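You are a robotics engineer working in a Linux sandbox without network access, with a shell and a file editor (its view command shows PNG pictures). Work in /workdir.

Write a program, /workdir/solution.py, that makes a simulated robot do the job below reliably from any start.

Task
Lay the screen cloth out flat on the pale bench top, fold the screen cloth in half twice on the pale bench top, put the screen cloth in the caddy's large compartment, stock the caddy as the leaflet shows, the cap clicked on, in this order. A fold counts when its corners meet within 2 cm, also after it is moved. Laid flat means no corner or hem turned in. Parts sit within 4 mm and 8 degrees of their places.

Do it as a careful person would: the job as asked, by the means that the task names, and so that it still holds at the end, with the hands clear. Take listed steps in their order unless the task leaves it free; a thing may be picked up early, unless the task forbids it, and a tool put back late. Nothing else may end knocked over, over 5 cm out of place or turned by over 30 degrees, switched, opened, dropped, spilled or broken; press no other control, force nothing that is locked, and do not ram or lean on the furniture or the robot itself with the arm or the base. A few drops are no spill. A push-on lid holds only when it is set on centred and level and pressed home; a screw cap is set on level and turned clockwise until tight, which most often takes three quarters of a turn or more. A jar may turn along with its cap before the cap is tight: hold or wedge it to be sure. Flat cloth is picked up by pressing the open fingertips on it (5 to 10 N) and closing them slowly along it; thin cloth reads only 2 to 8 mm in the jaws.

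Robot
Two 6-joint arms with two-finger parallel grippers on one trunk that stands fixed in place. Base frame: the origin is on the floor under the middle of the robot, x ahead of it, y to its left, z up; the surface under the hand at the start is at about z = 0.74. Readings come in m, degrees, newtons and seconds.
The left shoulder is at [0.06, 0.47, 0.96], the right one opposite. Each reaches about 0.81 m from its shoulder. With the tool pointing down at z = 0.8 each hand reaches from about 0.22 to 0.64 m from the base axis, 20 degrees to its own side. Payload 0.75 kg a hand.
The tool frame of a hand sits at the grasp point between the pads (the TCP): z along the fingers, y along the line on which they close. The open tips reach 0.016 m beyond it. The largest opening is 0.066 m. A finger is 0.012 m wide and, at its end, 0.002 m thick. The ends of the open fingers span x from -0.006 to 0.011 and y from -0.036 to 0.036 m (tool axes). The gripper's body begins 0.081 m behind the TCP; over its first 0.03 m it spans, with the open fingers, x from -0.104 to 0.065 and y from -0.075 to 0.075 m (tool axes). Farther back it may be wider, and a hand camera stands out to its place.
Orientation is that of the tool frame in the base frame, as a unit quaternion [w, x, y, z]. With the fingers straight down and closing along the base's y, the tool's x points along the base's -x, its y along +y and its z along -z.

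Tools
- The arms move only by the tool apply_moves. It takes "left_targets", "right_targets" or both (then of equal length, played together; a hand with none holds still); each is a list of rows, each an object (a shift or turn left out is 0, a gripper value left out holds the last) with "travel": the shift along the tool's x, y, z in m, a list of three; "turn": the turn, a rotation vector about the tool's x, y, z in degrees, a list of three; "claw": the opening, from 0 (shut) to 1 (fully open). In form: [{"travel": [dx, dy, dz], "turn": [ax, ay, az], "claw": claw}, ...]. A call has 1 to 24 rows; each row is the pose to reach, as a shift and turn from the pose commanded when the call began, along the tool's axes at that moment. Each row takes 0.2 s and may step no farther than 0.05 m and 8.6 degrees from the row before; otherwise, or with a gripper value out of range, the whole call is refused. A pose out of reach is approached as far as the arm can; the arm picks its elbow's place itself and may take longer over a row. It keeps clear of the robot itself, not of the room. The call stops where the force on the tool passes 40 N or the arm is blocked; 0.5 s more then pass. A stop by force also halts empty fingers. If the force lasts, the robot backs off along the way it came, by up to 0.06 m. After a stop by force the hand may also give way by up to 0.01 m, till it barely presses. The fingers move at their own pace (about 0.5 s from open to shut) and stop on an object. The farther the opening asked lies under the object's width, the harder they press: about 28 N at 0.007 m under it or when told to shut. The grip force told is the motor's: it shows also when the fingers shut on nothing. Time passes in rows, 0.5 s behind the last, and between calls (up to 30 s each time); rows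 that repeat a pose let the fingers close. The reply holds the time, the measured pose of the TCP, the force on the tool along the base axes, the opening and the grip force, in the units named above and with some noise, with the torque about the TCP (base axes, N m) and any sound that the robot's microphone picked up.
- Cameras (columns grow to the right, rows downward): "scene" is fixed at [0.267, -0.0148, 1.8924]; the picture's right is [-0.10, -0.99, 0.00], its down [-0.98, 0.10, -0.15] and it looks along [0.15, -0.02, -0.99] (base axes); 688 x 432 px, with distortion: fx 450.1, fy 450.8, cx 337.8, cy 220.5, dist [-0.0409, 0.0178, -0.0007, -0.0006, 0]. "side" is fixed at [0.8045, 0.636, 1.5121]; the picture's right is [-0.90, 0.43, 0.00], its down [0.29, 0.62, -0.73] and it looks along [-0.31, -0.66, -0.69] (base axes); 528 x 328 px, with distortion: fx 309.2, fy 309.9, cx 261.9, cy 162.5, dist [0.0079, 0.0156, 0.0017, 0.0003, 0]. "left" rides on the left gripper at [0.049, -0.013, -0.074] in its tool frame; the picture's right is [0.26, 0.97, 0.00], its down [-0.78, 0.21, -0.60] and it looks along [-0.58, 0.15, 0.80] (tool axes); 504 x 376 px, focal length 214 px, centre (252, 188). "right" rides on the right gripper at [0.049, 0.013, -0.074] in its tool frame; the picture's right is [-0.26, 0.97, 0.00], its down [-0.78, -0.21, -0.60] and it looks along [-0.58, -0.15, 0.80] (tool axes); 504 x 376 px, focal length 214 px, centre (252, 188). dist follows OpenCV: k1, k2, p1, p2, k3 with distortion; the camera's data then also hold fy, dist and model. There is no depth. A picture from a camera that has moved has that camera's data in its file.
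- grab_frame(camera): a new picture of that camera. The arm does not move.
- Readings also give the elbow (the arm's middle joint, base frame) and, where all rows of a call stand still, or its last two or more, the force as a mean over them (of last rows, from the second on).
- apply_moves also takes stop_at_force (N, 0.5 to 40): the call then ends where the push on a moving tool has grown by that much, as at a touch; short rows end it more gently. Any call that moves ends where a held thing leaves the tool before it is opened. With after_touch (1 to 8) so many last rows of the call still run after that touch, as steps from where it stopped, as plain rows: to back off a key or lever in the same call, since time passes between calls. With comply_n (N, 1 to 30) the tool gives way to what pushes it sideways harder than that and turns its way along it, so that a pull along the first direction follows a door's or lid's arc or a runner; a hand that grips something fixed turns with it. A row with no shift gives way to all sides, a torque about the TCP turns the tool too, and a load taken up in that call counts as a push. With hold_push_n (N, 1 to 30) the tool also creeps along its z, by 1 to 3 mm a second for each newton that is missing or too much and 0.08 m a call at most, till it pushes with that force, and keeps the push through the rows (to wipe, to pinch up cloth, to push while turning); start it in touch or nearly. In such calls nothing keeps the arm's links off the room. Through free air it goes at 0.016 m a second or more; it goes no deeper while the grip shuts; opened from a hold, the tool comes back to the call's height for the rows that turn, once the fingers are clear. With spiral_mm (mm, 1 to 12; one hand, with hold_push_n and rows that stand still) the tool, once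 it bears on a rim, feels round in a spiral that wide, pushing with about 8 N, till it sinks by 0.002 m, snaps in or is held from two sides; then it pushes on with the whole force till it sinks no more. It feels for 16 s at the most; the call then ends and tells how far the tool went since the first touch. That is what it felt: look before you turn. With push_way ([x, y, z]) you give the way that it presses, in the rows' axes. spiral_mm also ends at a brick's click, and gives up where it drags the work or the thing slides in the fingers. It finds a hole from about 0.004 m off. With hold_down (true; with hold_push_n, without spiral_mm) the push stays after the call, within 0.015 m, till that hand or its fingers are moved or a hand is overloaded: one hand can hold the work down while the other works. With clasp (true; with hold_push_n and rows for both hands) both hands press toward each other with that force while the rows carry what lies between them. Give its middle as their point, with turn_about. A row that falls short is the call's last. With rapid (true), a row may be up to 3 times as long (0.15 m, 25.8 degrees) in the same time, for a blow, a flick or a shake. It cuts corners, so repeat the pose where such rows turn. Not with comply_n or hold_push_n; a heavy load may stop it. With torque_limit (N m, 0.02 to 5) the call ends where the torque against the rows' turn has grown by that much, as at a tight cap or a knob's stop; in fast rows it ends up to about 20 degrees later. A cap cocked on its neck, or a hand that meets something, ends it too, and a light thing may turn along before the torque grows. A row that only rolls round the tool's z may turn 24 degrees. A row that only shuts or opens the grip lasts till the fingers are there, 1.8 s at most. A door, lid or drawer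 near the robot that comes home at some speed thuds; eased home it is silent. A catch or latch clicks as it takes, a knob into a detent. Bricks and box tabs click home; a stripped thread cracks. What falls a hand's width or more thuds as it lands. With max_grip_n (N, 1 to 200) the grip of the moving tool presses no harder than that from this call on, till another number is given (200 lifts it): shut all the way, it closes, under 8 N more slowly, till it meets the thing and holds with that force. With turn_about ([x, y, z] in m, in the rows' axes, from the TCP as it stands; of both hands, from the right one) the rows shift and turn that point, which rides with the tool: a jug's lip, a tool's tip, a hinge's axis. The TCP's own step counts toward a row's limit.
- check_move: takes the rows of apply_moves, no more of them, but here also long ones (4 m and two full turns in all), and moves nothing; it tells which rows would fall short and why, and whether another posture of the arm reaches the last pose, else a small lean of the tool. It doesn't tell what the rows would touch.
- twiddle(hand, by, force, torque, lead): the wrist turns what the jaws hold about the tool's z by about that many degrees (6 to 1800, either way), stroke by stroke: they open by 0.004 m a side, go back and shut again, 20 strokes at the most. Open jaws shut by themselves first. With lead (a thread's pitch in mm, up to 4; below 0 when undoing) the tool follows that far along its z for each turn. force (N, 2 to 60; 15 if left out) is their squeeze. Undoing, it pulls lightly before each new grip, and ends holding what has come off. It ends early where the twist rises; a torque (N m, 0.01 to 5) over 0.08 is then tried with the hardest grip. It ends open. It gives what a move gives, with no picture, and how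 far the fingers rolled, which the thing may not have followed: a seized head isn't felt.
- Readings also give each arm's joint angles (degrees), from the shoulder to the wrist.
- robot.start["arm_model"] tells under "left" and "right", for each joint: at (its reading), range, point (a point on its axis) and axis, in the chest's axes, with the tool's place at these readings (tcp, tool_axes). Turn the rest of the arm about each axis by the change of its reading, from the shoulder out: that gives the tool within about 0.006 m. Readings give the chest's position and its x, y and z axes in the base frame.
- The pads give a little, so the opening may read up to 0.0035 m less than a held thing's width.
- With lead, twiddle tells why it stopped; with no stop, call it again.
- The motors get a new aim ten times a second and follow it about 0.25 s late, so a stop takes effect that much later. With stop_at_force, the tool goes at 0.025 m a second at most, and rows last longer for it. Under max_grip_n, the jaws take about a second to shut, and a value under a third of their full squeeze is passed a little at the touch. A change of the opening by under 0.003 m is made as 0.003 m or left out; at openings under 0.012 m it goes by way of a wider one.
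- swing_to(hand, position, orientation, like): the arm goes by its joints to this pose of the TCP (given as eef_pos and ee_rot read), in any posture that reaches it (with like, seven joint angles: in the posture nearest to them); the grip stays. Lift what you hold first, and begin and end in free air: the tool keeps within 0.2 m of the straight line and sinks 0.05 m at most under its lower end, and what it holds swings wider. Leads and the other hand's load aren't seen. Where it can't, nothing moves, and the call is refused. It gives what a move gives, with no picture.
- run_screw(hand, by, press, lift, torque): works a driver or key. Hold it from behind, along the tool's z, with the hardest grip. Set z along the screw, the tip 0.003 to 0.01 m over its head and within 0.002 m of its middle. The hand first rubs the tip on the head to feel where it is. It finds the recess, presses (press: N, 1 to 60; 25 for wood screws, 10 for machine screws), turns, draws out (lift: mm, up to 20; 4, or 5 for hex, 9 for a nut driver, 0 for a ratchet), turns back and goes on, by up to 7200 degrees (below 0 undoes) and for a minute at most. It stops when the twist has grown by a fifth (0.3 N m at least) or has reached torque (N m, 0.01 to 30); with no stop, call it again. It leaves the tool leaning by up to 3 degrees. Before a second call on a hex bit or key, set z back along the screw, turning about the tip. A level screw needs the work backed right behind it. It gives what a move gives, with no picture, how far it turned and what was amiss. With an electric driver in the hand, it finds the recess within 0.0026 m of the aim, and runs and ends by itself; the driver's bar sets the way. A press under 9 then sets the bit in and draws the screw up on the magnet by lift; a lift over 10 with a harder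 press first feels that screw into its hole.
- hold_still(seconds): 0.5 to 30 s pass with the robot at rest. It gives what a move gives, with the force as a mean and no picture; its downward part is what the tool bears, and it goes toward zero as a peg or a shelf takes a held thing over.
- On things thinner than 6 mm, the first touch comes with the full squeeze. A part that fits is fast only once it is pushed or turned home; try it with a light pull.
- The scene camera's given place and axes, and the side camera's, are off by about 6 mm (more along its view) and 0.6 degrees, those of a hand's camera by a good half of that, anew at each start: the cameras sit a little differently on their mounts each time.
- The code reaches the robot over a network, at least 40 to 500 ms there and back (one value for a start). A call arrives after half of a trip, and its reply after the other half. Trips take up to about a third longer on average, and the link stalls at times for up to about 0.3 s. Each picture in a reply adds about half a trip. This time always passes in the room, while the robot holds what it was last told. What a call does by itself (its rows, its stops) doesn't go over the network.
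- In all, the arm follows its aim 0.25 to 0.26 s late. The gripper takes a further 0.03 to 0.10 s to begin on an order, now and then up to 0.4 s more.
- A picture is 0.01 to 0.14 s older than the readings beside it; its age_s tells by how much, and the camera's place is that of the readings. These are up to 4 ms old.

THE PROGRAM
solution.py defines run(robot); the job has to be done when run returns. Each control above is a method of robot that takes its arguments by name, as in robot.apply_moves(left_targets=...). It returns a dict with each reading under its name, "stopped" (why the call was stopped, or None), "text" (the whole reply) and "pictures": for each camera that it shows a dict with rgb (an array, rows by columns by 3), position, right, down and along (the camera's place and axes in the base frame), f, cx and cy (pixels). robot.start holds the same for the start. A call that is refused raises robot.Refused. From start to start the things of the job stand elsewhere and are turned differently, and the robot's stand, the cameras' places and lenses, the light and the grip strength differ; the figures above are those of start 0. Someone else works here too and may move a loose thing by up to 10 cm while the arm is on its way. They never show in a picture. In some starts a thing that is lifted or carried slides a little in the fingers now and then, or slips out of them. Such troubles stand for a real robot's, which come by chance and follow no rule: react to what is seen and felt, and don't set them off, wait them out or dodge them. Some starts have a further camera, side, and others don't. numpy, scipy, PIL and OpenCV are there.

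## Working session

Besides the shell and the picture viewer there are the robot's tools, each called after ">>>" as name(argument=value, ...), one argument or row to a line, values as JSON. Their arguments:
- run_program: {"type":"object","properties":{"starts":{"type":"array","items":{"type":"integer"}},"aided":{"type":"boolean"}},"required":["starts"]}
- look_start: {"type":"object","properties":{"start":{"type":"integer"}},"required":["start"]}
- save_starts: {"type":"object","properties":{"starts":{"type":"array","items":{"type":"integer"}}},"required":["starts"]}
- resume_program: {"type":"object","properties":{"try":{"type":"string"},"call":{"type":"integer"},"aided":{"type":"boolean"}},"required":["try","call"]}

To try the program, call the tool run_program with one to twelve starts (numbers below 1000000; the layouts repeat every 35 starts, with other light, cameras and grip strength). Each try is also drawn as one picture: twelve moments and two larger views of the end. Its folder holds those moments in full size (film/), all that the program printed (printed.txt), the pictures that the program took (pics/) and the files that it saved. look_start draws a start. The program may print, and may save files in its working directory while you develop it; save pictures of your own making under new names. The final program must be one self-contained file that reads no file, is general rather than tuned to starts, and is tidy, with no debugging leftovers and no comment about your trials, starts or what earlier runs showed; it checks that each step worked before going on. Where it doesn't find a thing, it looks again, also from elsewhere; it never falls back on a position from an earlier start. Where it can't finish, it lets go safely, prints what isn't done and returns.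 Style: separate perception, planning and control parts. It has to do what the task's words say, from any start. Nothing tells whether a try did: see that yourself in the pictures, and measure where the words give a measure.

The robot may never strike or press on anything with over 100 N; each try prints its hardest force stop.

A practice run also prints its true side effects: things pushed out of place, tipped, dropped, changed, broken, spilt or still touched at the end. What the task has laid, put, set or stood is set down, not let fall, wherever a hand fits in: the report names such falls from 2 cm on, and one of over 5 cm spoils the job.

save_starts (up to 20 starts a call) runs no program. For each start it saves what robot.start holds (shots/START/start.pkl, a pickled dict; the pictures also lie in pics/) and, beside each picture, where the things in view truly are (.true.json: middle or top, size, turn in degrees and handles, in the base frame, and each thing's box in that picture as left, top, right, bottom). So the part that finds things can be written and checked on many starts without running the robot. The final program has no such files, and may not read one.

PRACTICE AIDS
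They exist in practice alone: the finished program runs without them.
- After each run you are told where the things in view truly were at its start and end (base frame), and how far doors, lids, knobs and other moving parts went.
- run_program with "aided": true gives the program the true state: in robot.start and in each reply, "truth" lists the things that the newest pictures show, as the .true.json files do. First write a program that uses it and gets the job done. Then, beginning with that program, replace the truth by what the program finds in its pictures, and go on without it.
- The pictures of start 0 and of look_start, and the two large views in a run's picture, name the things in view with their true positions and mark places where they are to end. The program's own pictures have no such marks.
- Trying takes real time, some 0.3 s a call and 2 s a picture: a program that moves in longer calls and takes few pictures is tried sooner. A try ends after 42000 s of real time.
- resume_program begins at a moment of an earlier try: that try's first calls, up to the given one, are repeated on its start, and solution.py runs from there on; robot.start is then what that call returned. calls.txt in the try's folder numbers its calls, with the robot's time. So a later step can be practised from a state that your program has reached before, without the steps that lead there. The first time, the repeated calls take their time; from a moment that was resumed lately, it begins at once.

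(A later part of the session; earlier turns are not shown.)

```bash
cd /workdir/dev; cat a79.py; python3 a79.py 102 103 104 108 109 110 2>&1 | cut -c1-220
```

```text
# outlines of twice folded cloth after even_out / caddy against true gaps
from a23 import *
for run in sys.argv[1:]:
  for d in sorted(glob.glob('/workdir/runs/%s_start*'%run)):
    for l in open(d+'/log.txt'):
        m=re.match(r'\[(\d+) t\d+\] STEP (make its|put it).* (True|False)',l)
        if not m: continue
        f=glob.glob(d+'/c%03d_*.pkl'%int(m[1]))[0]; b,V,D=loadc(f); c=b.cloth; C=np.array(D['truth']['screen cloth']['own_corners'])
        g3=length(C[:,None]-C[None]).max(); g2=length(C[:,None,:2]-C[None,:,:2]).max()
        K=c.full_corners(); s=np.sort(length(K-np.roll(K,1,0)))-0.147; dg=length(K[:2]-K[2:])-0.147*2**.5
        lee=next((x for x in np.arange(-4,20,0.5) if lies_folded(c,2,x/1000)),99)
        print(d[14:],m[1],m[2][:3],m[3][0],'gap %.0f (2D %.0f)'%(1000*g3,1000*g2),'lee',lee,'sides',(1000*s).round(1),'diag',(1000*dg).round(1),'lack %.1f'%(-1000*c.depth(K).min()),'share %.3f'%(4*c.share),'room %.0f'%(1000*room_at(b,c.points).min()))
103_start100 350 mak T gap 14 (2D 13) lee -0.5 sides [-2.4 -0.6  3.9  7.9] diag [0.8 5.3] lack 6.3 share 1.021 room 80
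103_start100 361 put T gap 10 (2D 8) lee -4.0 sides [-2.9  0.3  0.9  3.3] diag [-1.8  2.8] lack 4.8 share 1.005 room -103
103_start101 779 mak T gap 17 (2D 16) lee -1.5 sides [0.7 0.9 1.8 6.8] diag [2.5 4.6] lack 8.1 share 1.020 room 80
103_start101 790 put T gap 12 (2D 9) lee -3.5 sides [-4.6  1.3  1.6  2.9] diag [-0.4  1.2] lack 7.3 share 0.995 room -106
103_start70 412 mak F gap 24 (2D 24) lee 6.0 sides [-4.6 -1.6 10.6 14.4] diag [11.5  1.2] lack 15.4 share 1.057 room 75
103_start70 427 mak F gap 24 (2D 24) lee 6.5 sides [-4.7 -2.3  9.7 14.7] diag [9.8 2. ] lack 14.5 share 1.055 room 51
103_start70 442 mak F gap 22 (2D 22) lee 99 sides [-45.8 -26.2   5.9   9.5] diag [-17.5 -18. ] lack 12.7 share 0.776 room 54
103_start71 407 mak T gap 15 (2D 15) lee -1.0 sides [-1.8 -1.5 -0.6  7. ] diag [-2.8  4.9] lack 6.1 share 1.004 room 71
103_start71 418 put T gap 11 (2D 11) lee -3.0 sides [-2.5 -0.9  3.4  3.9] diag [2.6 0.1] lack 7.6 share 0.999 room -104
103_start71 998 mak T gap 23 (2D 20) lee 1.0 sides [-2.4 -1.7  5.7  9. ] diag [6.3 0.9] lack 11.7 share 1.032 room 67
103_start71 1009 put T gap 18 (2D 13) lee -1.5 sides [-3.7 -1.9  3.7  6.8] diag [1.8 1.4] lack 7.4 share 1.009 room -99
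103_start72 310 mak T gap 16 (2D 16) lee 2.5 sides [-1.   0.6  0.7 11. ] diag [3.  4.8] lack 8.0 share 1.025 room 75
103_start72 321 put T gap 9 (2D 7) lee -1.5 sides [-2.9 -1.   1.6  6. ] diag [-3.8  6.3] lack 7.6 share 1.008 room -105
103_start93 532 mak T gap 18 (2D 16) lee 1.0 sides [-0.7  0.   4.7  9.3] diag [4.9 4.3] lack 9.1 share 1.038 room 72
103_start93 543 put T gap 12 (2D 12) lee 0.5 sides [-1.7 -1.1  2.3  8.7] diag [2.3 3.3] lack 8.5 share 1.019 room -101
103_start98 479 mak T gap 19 (2D 19) lee -1.5 sides [-0.1  1.7  4.1  5.6] diag [5.1 2.9] lack 9.3 share 1.024 room 72
103_start98 490 put T gap 12 (2D 9) lee -3.5 sides [-4.6  1.1  2.2  5. ] diag [1.3 1.3] lack 7.1 share 1.010 room -104
104_start108 267 mak F gap 19 (2D 19) lee 5.0 sides [-1.6 -0.3  5.7 13.2] diag [5.1 6.7] lack 11.4 share 1.042 room 67
104_start108 287 mak T gap 21 (2D 21) lee 3.5 sides [-0.9 -0.4  5.8 11.6] diag [6.1 5.1] lack 11.1 share 1.040 room 43
104_start108 298 put T gap 14 (2D 14) lee 0.0 sides [0.6 0.8 5.3 5.5] diag [4.4 4.3] lack 7.2 share 1.035 room -103
104_start109 967 mak F gap 23 (2D 22) lee 6.0 sides [-1.1  1.8  3.  14.2] diag [ 2.4 10.1] lack 14.8 share 1.035 room 81
104_start109 982 mak F gap 24 (2D 23) lee 6.5 sides [-3.  -0.2  2.4 14.7] diag [-2.9 12.6] lack 15.8 share 1.021 room 62
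104_start109 997 mak F gap 24 (2D 23) lee 10.5 sides [-2.4 -0.2  2.4 18.6] diag [ 0.2 12.3] lack 17.1 share 1.022 room 35
104_start112 466 mak T gap 10 (2D 10) lee -1.5 sides [-2.5  1.2  1.8  6.9] diag [2.  3.2] lack 7.6 share 1.013 room 71
104_start112 477 put T gap 8 (2D 8) lee -4.0 sides [-1.6  0.1  1.5  3.9] diag [-0.4  3.1] lack 5.3 share 1.002 room -105
104_start122 779 mak T gap 10 (2D 9) lee 3.0 sides [1.7 2.1 4.1 4.2] diag [-2.4 10.8] lack 6.0 share 1.034 room 68
104_start122 790 put T gap 15 (2D 12) lee 1.5 sides [0.1 0.9 3.2 3.9] diag [-3.8  9.2] lack 6.1 share 1.024 room -105
104_start124 271 mak F gap 21 (2D 21) lee 7.5 sides [ 3.5  4.2  4.5 15.8] diag [14.7  5. ] lack 13.4 share 1.069 room 74
104_start124 286 mak F gap 19 (2D 19) lee 10.5 sides [-4.4  1.5  1.8 18.9] diag [5.7 6.4] lack 10.0 share 1.053 room 49
104_start124 774 mak F gap 23 (2D 22) lee 7.5 sides [ 1.1  1.8  4.9 15.5] diag [9.4 7. ] lack 13.2 share 1.057 room 78
104_start124 809 mak T gap 22 (2D 22) lee 4.0 sides [ 2.   3.3  6.9 11.1] diag [ 6.1 10.3] lack 14.5 share 1.047 room 58
104_start124 820 put T gap 17 (2D 16) lee 0.5 sides [-3.7  2.4  4.9  5.5] diag [0.2 6.1] lack 7.7 share 1.040 room -103
104_start125 421 mak T gap 12 (2D 11) lee -0.5 sides [0.7 1.6 3.4 6.7] diag [1.4 7.4] lack 6.7 share 1.027 room 74
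104_start125 432 put T gap 12 (2D 8) lee -2.0 sides [0.9 1.8 3.2 3.5] diag [1.  5.6] lack 7.7 share 1.020 room -105
104_start127 568 mak T gap 12 (2D 8) lee 1.0 sides [0.  1.8 5.9 7.4] diag [4.5 6.1] lack 9.1 share 1.042 room 76
104_start127 579 put T gap 12 (2D 6) lee -2.0 sides [-1.2 -0.7  0.2  6.4] diag [2.2 1.2] lack 8.9 share 1.014 room -104
104_start130 591 mak T gap 20 (2D 20) lee 1.0 sides [1.3 3.  3.4 8.2] diag [4.9 6.3] lack 6.6 share 1.042 room 68
104_start130 602 put T gap 12 (2D 7) lee -2.5 sides [-1.4  0.8  1.4  3.7] diag [1.2 2. ] lack 6.4 share 1.015 room -105
104_start132 1053 mak T gap 11 (2D 8) lee -1.5 sides [1.2 1.2 1.8 6.2] diag [2.5 4.8] lack 5.5 share 1.024 room 85
104_start132 1064 put T gap 13 (2D 5) lee -2.0 sides [0.4 0.5 1.9 3.5] diag [1.5 3.1] lack 6.8 share 1.019 room -104
104_start138 394 mak T gap 16 (2D 15) lee -0.5 sides [-1.8  3.7  4.4  4.6] diag [3.6 4.1] lack 7.0 share 1.033 room 74
104_start138 405 put T gap 14 (2D 8) lee -1.0 sides [-0.3  0.1  2.8  5.7] diag [0.5 5.3] lack 6.2 share 1.027 room -104
104_start138 1182 mak T gap 13 (2D 11) lee -1.5 sides [-1.1  0.1  3.3  5.5] diag [-0.8  6.3] lack 6.4 share 1.024 room 72
104_start138 1193 put T gap 15 (2D 10) lee -2.5 sides [-0.5 -0.3  0.9  5.6] diag [-0.4  4.5] lack 8.2 share 1.015 room -104
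108_start131 537 mak F gap 22 (2D 22) lee 0.5 sides [-1.2 -0.3  5.4  7. ] diag [ 8.3 -0.8] lack 10.9 share 1.036 room 69
108_start142 794 mak T gap 14 (2D 13) lee -4.0 sides [-1.7 -1.4 -0.5  3.7] diag [-2.6  2.7] lack 4.9 share 1.004 room 77
108_start142 805 put T gap 22 (2D 20) lee -3.0 sides [-2.9 -2.   1.7  3.2] diag [-2.5  2.4] lack 5.8 share 0.986 room -105
108_start143 270 mak F gap 17 (2D 16) lee 6.5 sides [-2.4 -1.5  6.2 14.7] diag [6.4 5.2] lack 11.7 share 1.038 room 73
108_start149 637 mak F gap 20 (2D 19) lee 2.5 sides [2.2 3.7 6.  7.5] diag [ 3.2 10.4] lack 7.4 share 1.050 room 72
109_start109 660 mak F gap 23 (2D 20) lee 3.0 sides [-1.1  0.2  4.1 11.1] diag [3.8 6.2] lack 9.8 share 1.023 room 74
109_start109 968 mak T gap 24 (2D 14) lee -1.0 sides [-0.3  1.9  4.   5.7] diag [1.4 6.5] lack 4.9 share 1.028 room 73
109_start109 979 put T gap 24 (2D 14) lee -2.0 sides [-2.8  3.   3.5  3.9] diag [1.8 3.5] lack 4.2 share 1.020 room -103
109_start131 292 mak F gap 14 (2D 9) lee 0.0 sides [-0.3  1.5  5.4  7.2] diag [3.  6.6] lack 7.7 share 1.038 room 69
109_start140 646 mak T gap 13 (2D 8) lee -3.0 sides [-0.8  0.4  1.6  1.6] diag [-0.7  2.6] lack 3.8 share 1.012 room 78
109_start140 657 put T gap 13 (2D 7) lee -3.5 sides [-1.8 -1.  -0.6  1.9] diag [ 3.2 -4.4] lack 3.6 share 1.007 room -100
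109_start141 838 mak T gap 18 (2D 15) lee -2.5 sides [-4.   0.3  0.7  1.9] diag [ 1.7 -2.5] lack 7.0 share 0.986 room 47
109_start141 849 put T gap 15 (2D 9) lee -3.0 sides [-2.  -1.6 -0.8  0.6] diag [-3.2  0.5] lack 5.8 share 0.986 room -104
109_start142 343 mak T gap 12 (2D 10) lee -2.5 sides [-0.9 -0.5  2.   5.9] diag [1.9 2.6] lack 5.8 share 1.008 room 81
109_start142 354 put T gap 11 (2D 10) lee -3.0 sides [-1.5  0.9  1.4  2.1] diag [-1.7  3.7] lack 7.6 share 0.998 room -106
109_start142 951 mak T gap 15 (2D 7) lee -0.5 sides [-2.6 -1.2  4.7  8. ] diag [-0.   6.1] lack 7.7 share 1.023 room 80
109_start142 962 put T gap 15 (2D 8) lee -3.5 sides [-3.6 -2.5  2.4  4.5] diag [ 0.5 -0.1] lack 7.4 share 0.995 room -106
109_start143 468 mak F gap 9 (2D 6) lee 0.5 sides [-0.3 -0.2  0.7  3.9] diag [-5.6  8.3] lack 6.3 share 1.005 room 74
109_start143 790 mak T gap 12 (2D 9) lee -2.0 sides [-3.6 -2.2 -0.8  6.5] diag [-5.1  4.9] lack 5.8 share 0.998 room 73
109_start143 801 put T gap 13 (2D 8) lee -3.0 sides [-2.7 -1.9 -0.9  0.6] diag [-2.5 -0.9] lack 4.9 share 0.988 room -105
109_start146 401 mak T gap 20 (2D 11) lee -2.0 sides [0.7 1.4 2.3 4.7] diag [0.4 5.9] lack 6.1 share 1.016 room 67
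109_start146 412 put T gap 20 (2D 11) lee -4.0 sides [-2.  -1.8  0.6  1.9] diag [-2.6  1.7] lack 6.0 share 0.998 room -106
109_start146 891 mak T gap 14 (2D 12) lee -3.0 sides [-0.9  0.1  1.3  4.1] diag [-1.4  4.6] lack 5.1 share 1.008 room 70
109_start146 902 put T gap 18 (2D 17) lee -3.5 sides [-3.9 -1.4  0.2  2.8] diag [-4.6  2.8] lack 5.3 share 0.993 room -104
109_start148 282 mak F gap 14 (2D 9) lee 0.5 sides [0.  3.1 6.6 7.3] diag [8.2 3.7] lack 6.9 share 1.038 room 80
109_start150 473 mak T gap 11 (2D 9) lee -2.5 sides [-1.9 -1.3 -0.6  5.4] diag [-4.3  5.3] lack 6.3 share 1.003 room 75
109_start150 484 put T gap 14 (2D 11) lee -4.0 sides [-3.4 -1.7  1.4  3.3] diag [ 3.3 -3.7] lack 6.4 share 0.995 room -101
109_start75 648 mak F gap 13 (2D 8) lee 0.5 sides [0.7 2.3 3.2 7.9] diag [1.5 8.5] lack 7.1 share 1.039 room 68
109_start75 1235 mak F gap 21 (2D 18) lee 2.0 sides [-3.9  1.5  3.7  9.2] diag [-2.5  9.5] lack 5.9 share 1.014 room 79
110_start151 1089 mak F gap 14 (2D 14) lee 2.0 sides [ 1.8  3.2  6.8 10.2] diag [6.3 9.3] lack 7.6 share 1.050 room 72
110_start152 396 mak T gap 15 (2D 13) lee -1.0 sides [-3.5  2.8  2.8  5.5] diag [-1.7  6.9] lack 8.3 share 1.022 room 79
110_start152 407 put T gap 14 (2D 11) lee -3.5 sides [-3.6  2.7  2.8  3.1] diag [1.6 2. ] lack 6.7 share 1.010 room -106
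110_start153 259 mak F gap 21 (2D 19) lee 2.5 sides [ 2.2  3.3  7.6 10.3] diag [10.3  6.2] lack 12.5 share 1.058 room 81
110_start153 938 mak T gap 20 (2D 20) lee 0.0 sides [0.8 1.3 3.2 5.9] diag [2.3 5.5] lack 6.0 share 1.035 room 86
110_start153 949 put T gap 19 (2D 19) lee -1.0 sides [-2.   0.5  4.1  7.3] diag [5.2 1.6] lack 9.2 share 1.016 room -103
110_start154 415 mak T gap 13 (2D 9) lee -0.5 sides [-0.4  3.2  4.8  5.1] diag [2.2 6.7] lack 5.6 share 1.033 room 73
110_start154 426 put T gap 10 (2D 7) lee -2.5 sides [-2.3  1.2  3.2  4.3] diag [2.4 2.1] lack 4.8 share 1.017 room -103
110_start155 1270 mak F gap 25 (2D 22) lee 2.5 sides [-2.9  0.2  3.8 10.7] diag [5.4 2.7] lack 10.0 share 1.024 room 79
110_start155 1655 mak F gap 14 (2D 7) lee 1.5 sides [-0.   1.   2.7  7. ] diag [-2.   9.3] lack 7.6 share 1.028 room 70
110_start156 641 mak T gap 11 (2D 10) lee -0.5 sides [-1.8  0.7  2.2  7.7] diag [1.3 4.9] lack 5.3 share 1.021 room 80
110_start156 652 put T gap 14 (2D 9) lee -2.5 sides [-2.5  0.4  0.6  5.2] diag [2.  0.5] lack 7.4 share 1.015 room -105
110_start157 444 mak T gap 12 (2D 9) lee -2.5 sides [0.4 0.4 1.4 2.9] diag [-0.7  4.2] lack 4.6 share 1.015 room 75
110_start157 455 put T gap 9 (2D 6) lee -3.0 sides [-1.8  1.   1.8  2.7] diag [ 4.6 -2. ] lack 6.8 share 1.005 room -105
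110_start158 1585 mak T gap 21 (2D 20) lee -3.5 sides [-3.2 -0.2  1.5  3.4] diag [-0.3  1.3] lack 7.4 share 1.008 room 67
110_start158 1596 put T gap 20 (2D 20) lee -2.5 sides [-1.5  0.8  1.3  5.1] diag [1.8 2.2] lack 8.4 share 1.010 room -103
110_start159 281 mak F gap 16 (2D 15) lee 1.0 sides [-0.3  2.6  5.6  6.5] diag [5.7 4.4] lack 5.5 share 1.044 room 75
110_start159 614 mak F gap 20 (2D 18) lee 3.0 sides [ 0.3  4.1  4.6 10.9] diag [7.7 6.2] lack 11.8 share 1.060 room 77
110_start159 1114 mak T gap 17 (2D 12) lee -2.0 sides [-1.5 -1.1  1.3  6.2] diag [0.7 2.7] lack 5.2 share 1.013 room 77
110_start159 1125 put T gap 27 (2D 27) lee -0.5 sides [-1.2 -1.   3.8  7.9] diag [5.4 1.1] lack 8.8 share 1.020 room -105
110_start160 1790 mak F gap 22 (2D 21) lee 0.5 sides [-0.3  2.6  4.2  6.1] diag [0.7 8.2] lack 5.0 share 1.034 room 75
110_start161 539 mak F gap 22 (2D 10) lee 4.5 sides [0.2 2.9 6.9 7.5] diag [ 0. 12.] lack 7.9 share 1.049 room 65
110_start161 1060 mak F gap 23 (2D 16) lee 1.0 sides [2.3 2.8 3.2 4.1] diag [0.1 8.6] lack 6.4 share 1.038 room 64
110_start161 1895 mak F gap 12 (2D 11) lee 4.5 sides [-0.3  4.7  4.8  9.6] diag [ 0.8 12.2] lack 10.3 share 1.031 room 70
110_start162 563 mak F gap 10 (2D 8) lee 1.5 sides [-0.5  0.9  5.4  6.6] diag [-0.3  9. ] lack 6.2 share 1.046 room 72
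110_start162 1043 mak F gap 20 (2D 19) lee 5.5 sides [-1.   2.6  2.8 13.7] diag [8.4 4.4] lack 11.4 share 1.050 room 73
```

```bash
cd /workdir/dev; cat a70.py | head -30; ls ../runs/110_start159/pics | tail -5; cat > a84.py <<'E'
from a70 import *
from PIL import Image
rows=[]
for name in sys.argv[1:]:
    d='/workdir/runs/'+name
    n=[int(m[1]) for l in open(d+'/log.txt') if (m:=re.match(r'\[(\d+) t\d+\] STEP put it.* True',l))][-1]
    D=pickle.load(open(glob.glob(d+'/c%03d_*.pkl'%n)[0],'rb')); C=np.array(D['truth']['screen cloth']['own_corners']); R=[]
    for f in glob.glob(d+'/pics/*_right.json'):
        k=int(f.split('/')[-1].split('_')[0])
        if k<=n: continue
        V=handview(d,k); p=V.project(C.mean(0)); 
        if V.pose.local(C.mean(0))[2]>0.03 and 40<p[0]<464 and 30<p[1]<300 and not V.hidden[int(p[1]),int(p[0])]: R.append((V.pose.local(C.mean(0))[2],k,V,p))
    R.sort(key=lambda r:r[0]); I=[]; used=[]
    for dist,k,V,p in R:
        way=unit(V.pose.place-C.mean(0))
        if any(way@u>0.97 for u in used) or len(I)==6: continue
        used.append(way); s=dist/214*0+0.04/dist*214; g=np.mgrid[-s:s:240j,-s:s:240j]
        im=cv2.remap(V.rgb.astype(np.uint8),(p[0]+g[1]).astype(np.float32),(p[1]+g[0]).astype(np.float32),cv2.INTER_CUBIC)
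        q=(V.project(C[C[:,2].argmax()])-p)/s*120+120; cv2.circle(im,tuple(q.astype(int).tolist()),8,(255,0,0))
        cv2.putText(im,'%s %d g%.0f d%.0f el%.0f az%.0f'%(name[9:],k,1000*length(C[:,None]-C[None]).max(),1000*dist,np.degrees(np.arcsin(way[2])),heading(way)),(2,12),0,.4,(255,255,255)); I.append(im)
    rows.append(np.hstack(I+[np.zeros((240,240,3),np.uint8)]*(6-len(I))))
Image.fromarray(np.vstack(rows)).save('/workdir/view/a.png')
E
rm -f ../view/a.png; python3 a84.py 110_start159 110_start158 110_start153 110_start152 109_start109 110_start156
```

```text
# hand views of the cap: standing vs lying fits
from a23 import *
import json,os
from PIL import Image
def handview(d,n):
    N=[int(l.split()[0]) for l in open(d+'/calls.txt') if 'grab_frame' in l]; F=sorted((g for g in glob.glob(d+'/pics/*.json') if '/000_' not in g),key=lambda g:int(os.path.basename(g).split('_')[0]))
    f=[g for g in F[N.index(n):][:1] if 'scene' not in g]
    if not f: return None
    f=f[0]; side=f.split('_')[-1][:-5]; p=json.load(open(f)); V=View({**p,'rgb':np.array(Image.open(f[:-4]+'png').convert('RGB')).astype(np.float32)})
    e=ArmErrors(side); e.values=pickle.load(open(d+'/ready.pkl','rb'))['arms'][side]['e']
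    axes=V.pose.axes@CAMERA_AXES[side].T; V.joints=inverse(side,Pose(V.pose.place-axes@CAMERA_PLACE[side],axes)); V.pose=e.camera_pose(V.joints); V.hidden=finger_mask(V,e.camera_on_hand(),0.066); return V
if __name__=='__main__':
  I=[]
  for d in sorted(glob.glob('/workdir/runs/10[348]_start*')):
    k=0
    for l in open(d+'/log.txt'):
        m=re.match(r'\[(\d+) t\d+\] hand sees pump cap (\[.*?\]) tilt (\d+).*TRUE\((\[.*?\]) foot \S+ tilt (\d+)',l)
        if not m or k>=(4 if int(m[5])>45 else 1): continue
        V=handview(d,int(m[1])); k+=1
        if V is None: continue
        c=np.array(eval(m[2]))[:2]/1000
        s=fit_resting(V,resting(CAP,c,BENCH_Z),BENCH_Z); L=max((fit_resting(V,resting(CAP,c,BENCH_Z,b),BENCH_Z) for b in (0,45,90,135)),key=lambda f:agreement(V,f.pieces())[0]*f.score)
        print(d[14:],m[1],'true tilt',m[5],*['| %.0f %.2f cr1 %.2f cr2 %.2f'%(agreement(V,f.pieces())[0]*f.score,f.score,crispness(V,f,1),crispness(V,f,2)) for f in (s,L)])
        p=V.project(s.middle).astype(int); im=cv2.resize(cv2.getRectSubPix(V.rgb.astype(np.uint8),(70,70),tuple(map(float,p))),None,fx=3,fy=3,interpolation=cv2.INTER_CUBIC); cv2.putText(im,d[14:]+' '+m[5],(2,12),0,.45,(255,0,0)); I.append(im)
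  I+=[0*I[0]]*(-len(I)%8); Image.fromarray(np.vstack([np.hstack(I[k:k+8]) for k in range(0,len(I),8)])).save('/workdir/view/a.png')
988_scene.png
989_scene.json
989_scene.png
999_scene.json
999_scene.pngTraceback (most recent call last):
  File "/workdir/dev/a84.py", line 11, in <module>
    V=handview(d,k); p=V.project(C.mean(0));
  File "/workdir/dev/a70.py", line 7, in handview
    f=[g for g in F[N.index(n):][:1] if 'scene' not in g]
                    ~~~~~~~^^^
ValueError: 1262 is not in list
```

View /workdir/view/a.png

```text
The path /workdir/view/a.png does not exist. Please provide a valid path.
```

```bash
cd /workdir/dev; tail -3 ../runs/110_start159/calls.txt; python3 - <<'E'
s=open('a84.py').read()
s=s.replace("""    for f in glob.glob(d+'/pics/*_right.json'):
        k=int(f.split('/')[-1].split('_')[0])
        if k<=n: continue
        V=handview(d,k); p""","""    for k in [int(l.split()[0]) for l in open(d+'/calls.txt') if 'grab_frame' in l]:
        if k<=n or (V:=handview(d,k)) is None: continue
        p""")
open('a84.py','w').write(s)
E
python3 a84.py 110_start159 110_start158 110_start153 110_start152 109_start109 110_start156
```

```text
1377 3249.1 s apply_moves
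1378 3249.3 s grab_frame
1379 3249.7 s grab_frame
```

View /workdir/view/a.png

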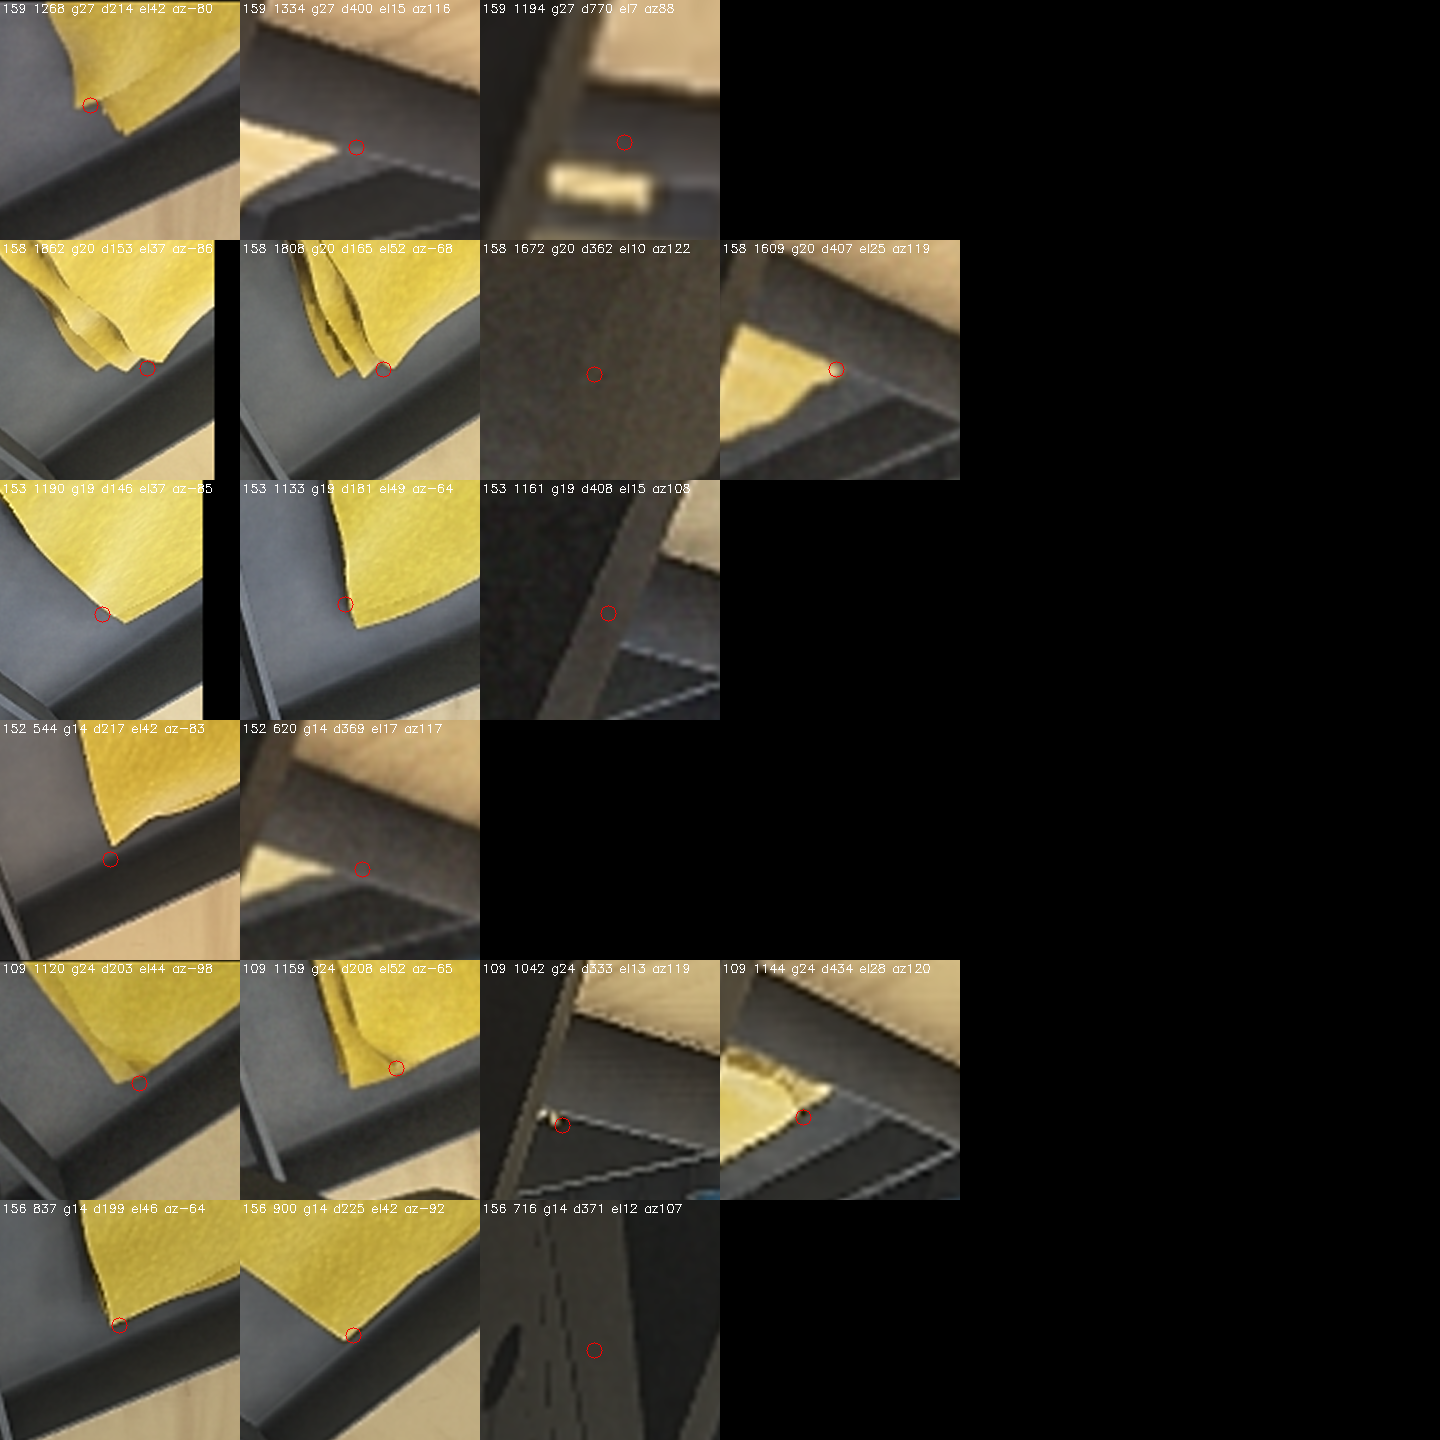

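```bash
cd /workdir/dev; cat > a85.py <<'E'
import glob,re,sys,numpy as np
def P(l): return np.array([np.array(x.split(),int) for x in re.findall(r'[uvz] \[([^\]]*)\]',l)])
R=[]
for run in sys.argv[1:]:
  for d in sorted(glob.glob('/workdir/runs/%s_start*'%run)):
    L=[]; fz=None; h=None
    for l in open(d+'/log.txt'):
        if 'FLATZ' in l: fz=np.array(eval(re.search(r'FLATZ (\[.*?\])',l)[1])).astype(int)
        if 'LAYERS' in l: L.append(P(l)); g=int(re.search(r'max (\d+)',l)[1])
        if '] hold' in l: h=l.split('hold')[1].strip()
        if 'carry plan' in l: cp=l.split('plan')[1].strip()
        if 'STEP put it' in l:
            a,b=L[-2],L[-1]; D=b-a; D[:2]-=D[:2,2:3]; D[2]-=4
            R.append((g,'%-13s g%2d flat %-13s u %-17s du %-17s v %-17s dv %-17s z %-13s dz %-13s %s %s'%(d[14:],g,fz,a[0]-a[0,2],D[0],a[1]-a[1,2],D[1],a[2],D[2],h,cp)))
for r in sorted(R): print(r[1])
E
python3 a85.py 103 104 108 109 110
```

```text
104_start112  g 8 flat [1 1 1 1]     u [-10  -2   0  -7] du [3 1 0 1]         v [ 4 -1  0  3]     dv [-1  1  0 -3]     z [5 4 5 8]     dz [0 1 1 0]     [0.0049] [415.7, -197.0] -85 40
103_start72   g 9 flat [2 3 3 1]     u [-13  -2   0  -5] du [9 1 0 1]         v [9 4 0 5]         dv [-3 -2  0 -1]     z [ 1  5  6 11] dz [ 0  0 -1 -1] [0.0037] [474.1, -242.0] -87 40
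110_start157  g 9 flat [4 4 1 1]     u [-9 -3  0 -5]     du [ 5  2  0 -1]     v [4 3 0 1]         dv [-2  0  0  1]     z [1 4 9 9]     dz [ 0  1  0 -1] [0.0036] [461.9, -197.0] -87 40
103_start100  g10 flat [ 2 10  2  5] u [-9 -2  0 -4]     du [ 7  2  0 -3]     v [10  5  0  2]     dv [-5 -2  0  2]     z [ 2  9  8 11] dz [ 1 -1  0  1] [0.0066] [461.2, -241.0] -88 40
110_start154  g10 flat [2 4 4 1]     u [-3  3  0 -6]     du [-1 -2  0  1]     v [-3 -4  0 -4]     dv [ 1  1  0 -1]     z [ 1  3  8 12] dz [ 0  0  1 -1] [0.0036] [456.8, -254.0] -85 40
103_start71   g11 flat [1 2 4 1]     u [-12  -2   0  -9] du [9 3 0 1]         v [9 4 0 7]         dv [-2  1  0 -1]     z [1 1 3 3]     dz [0 1 2 1]     [0.0054] [525.6, -195.0] -84 40
109_start142  g11 flat [1 1 2 1]     u [-10  -2   0  -5] du [ 7  3  0 -2]     v [ 2 -2  0  1]     dv [-3 -2  0  1]     z [1 2 7 9]     dz [ 0  2 -1 -1] [0.0041] [463.3, -243.0] -89 40
103_start101  g12 flat [4 1 6 7]     u [-13  -1   0 -12] du [9 0 0 3]         v [9 4 0 0]         dv [-3  0  0  2]     z [ 6  2 11 11] dz [-1  3  3  1] [0.0039] [459.7, -245.0] -88 40
103_start93   g12 flat [11  7  1  1] u [-15  -1   0  -9] du [10  1  0 -2]     v [8 3 0 5]         dv [-6 -2  0 -1]     z [1 4 8 8]     dz [0 2 2 0]     [0.0032] [411.3, -201.0] -88 40
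103_start98   g12 flat [4 5 1 1]     u [-13   4   0  -5] du [10 -1  0  3]     v [11  3  0 11]     dv [-3  2  0 -7]     z [ 1  1  6 12] dz [0 2 1 0]     [0.0041] [462.1, -203.7] -84 40
104_start125  g12 flat [5 5 4 2]     u [-7  0  0 -3]     du [2 0 0 1]         v [ 6 -2  0  4]     dv [ 0  1  0 -2]     z [ 2  8  9 12] dz [-1  0  1  0] [0.0035] [454.5, -249.0] -85 40
104_start127  g12 flat [1 1 4 1]     u [-3  2  0  0]     du [ 6  2  0 -2]     v [ 3 -2  0 -1]     dv [-2  0  0  1]     z [ 2  2  5 12] dz [-1  1 -1  0] [0.0048] [411.4, -303.0] -88 40
104_start130  g12 flat [7 1 7 2]     u [-14   0   0  -4] du [ 9 -1  0  0]     v [10 -5  0  5]     dv [-9  1  0 -3]     z [1 1 2 7]     dz [0 1 3 4]     [0.0035] [452.5, -204.0] -85 40
104_start132  g13 flat [ 8  6  1 12] u [-8 -2  0 -5]     du [3 1 0 0]         v [ 1 -2  0 -1]     dv [-1  1  0 -1]     z [ 1  4  9 11] dz [0 2 2 3]     [0.0047] [467.3, -237.0] -88 40
109_start140  g13 flat [1 5 7 7]     u [-7 -2  0 -4]     du [2 0 0 0]         v [ 2 -3  0 -6]     dv [0 1 0 1]         z [ 2  5  6 12] dz [0 0 1 1]     [0.0036] [460.2, -246.0] -87 40
109_start143  g13 flat [1 2 1 3]     u [-7  1  0 -2]     du [ 8  2  0 -1]     v [2 0 0 4]         dv [-1  0  0  1]     z [ 2  2 11 12] dz [0 1 3 2]     [0.0061] [459.8, -197.8] -86 40
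104_start108  g14 flat [1 1 7 1]     u [-18 -16   0 -13] du [8 8 0 3]         v [11 10  0  5]     dv [-1 -1  0 -3]     z [3 4 3 7]     dz [-1 -1  0  0] [0.0049] [469.5, -222.8] -79 40
104_start138  g14 flat [1 1 2 6]     u [-13  -2   0 -11] du [8 1 0 4]         v [ 7  2  0 -2]     dv [-1  0  0  2]     z [ 3  1  7 11] dz [-2  1 -1  2] [0.0034] [464.4, -245.0] -84 40
109_start150  g14 flat [7 2 3 5]     u [-8  1  0 -7]     du [ 5  0  0 -3]     v [ 0 -1  0  0]     dv [-3 -2  0  0]     z [ 1  4  6 12] dz [0 1 0 1]     [0.0054] [456.5, -252.0] -89 40
110_start152  g14 flat [ 1  6 12  5] u [-4 -1  0 -2]     du [ 1  1  0 -3]     v [ 9  6  0 13]     dv [-2 -2  0 -3]     z [ 2  3  3 11] dz [1 0 2 3]     [0.0053] [460.0, -248.0] -89 40
110_start156  g14 flat [1 4 8 1]     u [-9 -1  0 -5]     du [ 6  2  0 -3]     v [5 2 0 4]         dv [-3 -1  0  1]     z [ 3  4  5 13] dz [0 1 1 2]     [0.0038] [462.8, -293.0] -88 40
104_start122  g15 flat [1 8 1 1]     u [-7 -2  0 -4]     du [4 2 0 0]         v [ 6 -2  0 -2]     dv [ 1  3  0 -3]     z [ 5  8  9 11] dz [-1  1  1  1] [0.005] [470.4, -199.0] -82 40
104_start138  g15 flat [6 8 1 1]     u [ -9  -5   0 -11] du [3 2 0 6]         v [ 3  1  0 -2]     dv [ 1  0  0 -4]     z [ 2  1 10 12] dz [-1  0 -1  0] [0.0034] [459.9, -247.0] -84 40
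109_start141  g15 flat [3 5 1 1]     u [5 4 0 3]         du [-5 -4  0 -3]     v [15  7  0  4]     dv [-6 -5  0 -2]     z [ 1 11 10 15] dz [ 0  0  2 -1] [0.0038] [517.8, -221.7] -96 40
109_start142  g15 flat [7 1 3 8]     u [-5  2  0 -4]     du [6 1 0 0]         v [-4 -3  0  0]     dv [1 2 0 1]         z [ 1  1  8 14] dz [0 1 1 1]     [0.0047] [465.3, -242.0] -88 40
104_start124  g17 flat [5 5 1 1]     u [-12   7   0  -7] du [11  0  0  1]     v [ 5 -6  0  4]     dv [-5  1  0  1]     z [ 1  4  8 11] dz [0 4 2 0]     [0.0048] [468.6, -314.0] -91 40
103_start71   g18 flat [3 5 1 2]     u [-12  -8   0  -2] du [7 2 0 0]         v [16  7  0  4]     dv [-4 -1  0  0]     z [ 1  9 12 12] dz [0 0 2 2]     [0.0034] [526.8, -196.0] -80 40
109_start146  g18 flat [4 1 1 1]     u [ -8  -1   0 -11] du [4 1 0 0]         v [ 5  3  0 -4]     dv [ 0  0  0 -6]     z [ 1  4 11  9] dz [ 0  0  1 -1] [0.0041] [467.0, -145.0] -80 40
110_start153  g19 flat [1 1 1 4]     u [-15  -3   0 -10] du [4 4 0 3]         v [-14  -1   0  -1] dv [-1 -2  0  2]     z [3 1 7 7]     dz [0 0 0 0]     [0.0066] [462.0, -286.0] -89 40
109_start146  g20 flat [ 5  5  1 11] u [ -6   0   0 -11] du [3 0 0 0]         v [ 1 -2  0 -3]     dv [0 2 0 1]         z [ 1  4  5 20] dz [ 0  0  0 -1] [0.0057] [464.9, -150.8] -83 40
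110_start158  g20 flat [1 9 1 4]     u [ -3 -14   0   2] du [ 2  1  0 -1]     v [  4 -13   0  -1] dv [ 0  1  0 -6]     z [ 1  3  5 10] dz [0 0 3 2]     [0.0037] [505.3, -207.0] -91 45
108_start142  g22 flat [ 1 10  7  1] u [-10  -1   0  -7] du [ 2 -1  0  1]     v [ 7  1  0 -6]     dv [-1  2  0 -8]     z [1 4 6 7]     dz [0 2 1 3]     [0.0038] [462.8, -244.0] -87 40
109_start109  g24 flat [ 7  1  7 10] u [ -6   1   0 -13] du [ 2 -1  0  2]     v [ 2 -3  0 -4]     dv [ 0  0  0 -4]     z [ 1  2  8 21] dz [ 0  0 -2  0] [0.0038] [410.4, -249.0] -85 40
110_start159  g27 flat [1 5 6 6]     u [-10  -3   0 -11] du [  6   0   0 -14] v [6 3 0 0]         dv [-2 -1  0 11]     z [ 1  7  8 17] dz [ 0  2  2 -5] [0.0068] [464.3, -296.0] -89 40
```

```bash
cd /workdir/dev; ls ../runs/110_start15[1268]/*ridge* ../runs/110_start160/*ridge* | cut -d/ -f3- | tr '\n' ' '; rm -f ../view/a.png; python3 z.py 3 '110_start151/s*_ridge_r.jpg' '110_start160/s*_ridge_r.jpg' '110_start158/s*_ridge_r.jpg' '110_start152/s*_ridge_r.jpg' '110_start156/s*_ridge_r.jpg'
```

```text
110_start151/s1063_ridge_r.jpg 110_start151/s1064_ridge_s.jpg 110_start151/s1294_ridge_r.jpg 110_start151/s1295_ridge_s.jpg 110_start151/s1727_ridge_r.jpg 110_start151/s1728_ridge_s.jpg 110_start151/s673_ridge_r.jpg 110_start151/s674_ridge_s.jpg 110_start152/s364_ridge_r.jpg 110_start152/s365_ridge_s.jpg 110_start156/s610_ridge_r.jpg 110_start156/s611_ridge_s.jpg 110_start158/s1526_ridge_r.jpg 110_start158/s1527_ridge_s.jpg 110_start158/s422_ridge_r.jpg 110_start158/s423_ridge_s.jpg 110_start158/s600_ridge_r.jpg 110_start158/s601_ridge_s.jpg 110_start160/s1347_ridge_r.jpg 110_start160/s1348_ridge_s.jpg 110_start160/s1553_ridge_r.jpg 110_start160/s1554_ridge_s.jpg 110_start160/s1759_ridge_r.jpg 110_start160/s1760_ridge_s.jpg 
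```

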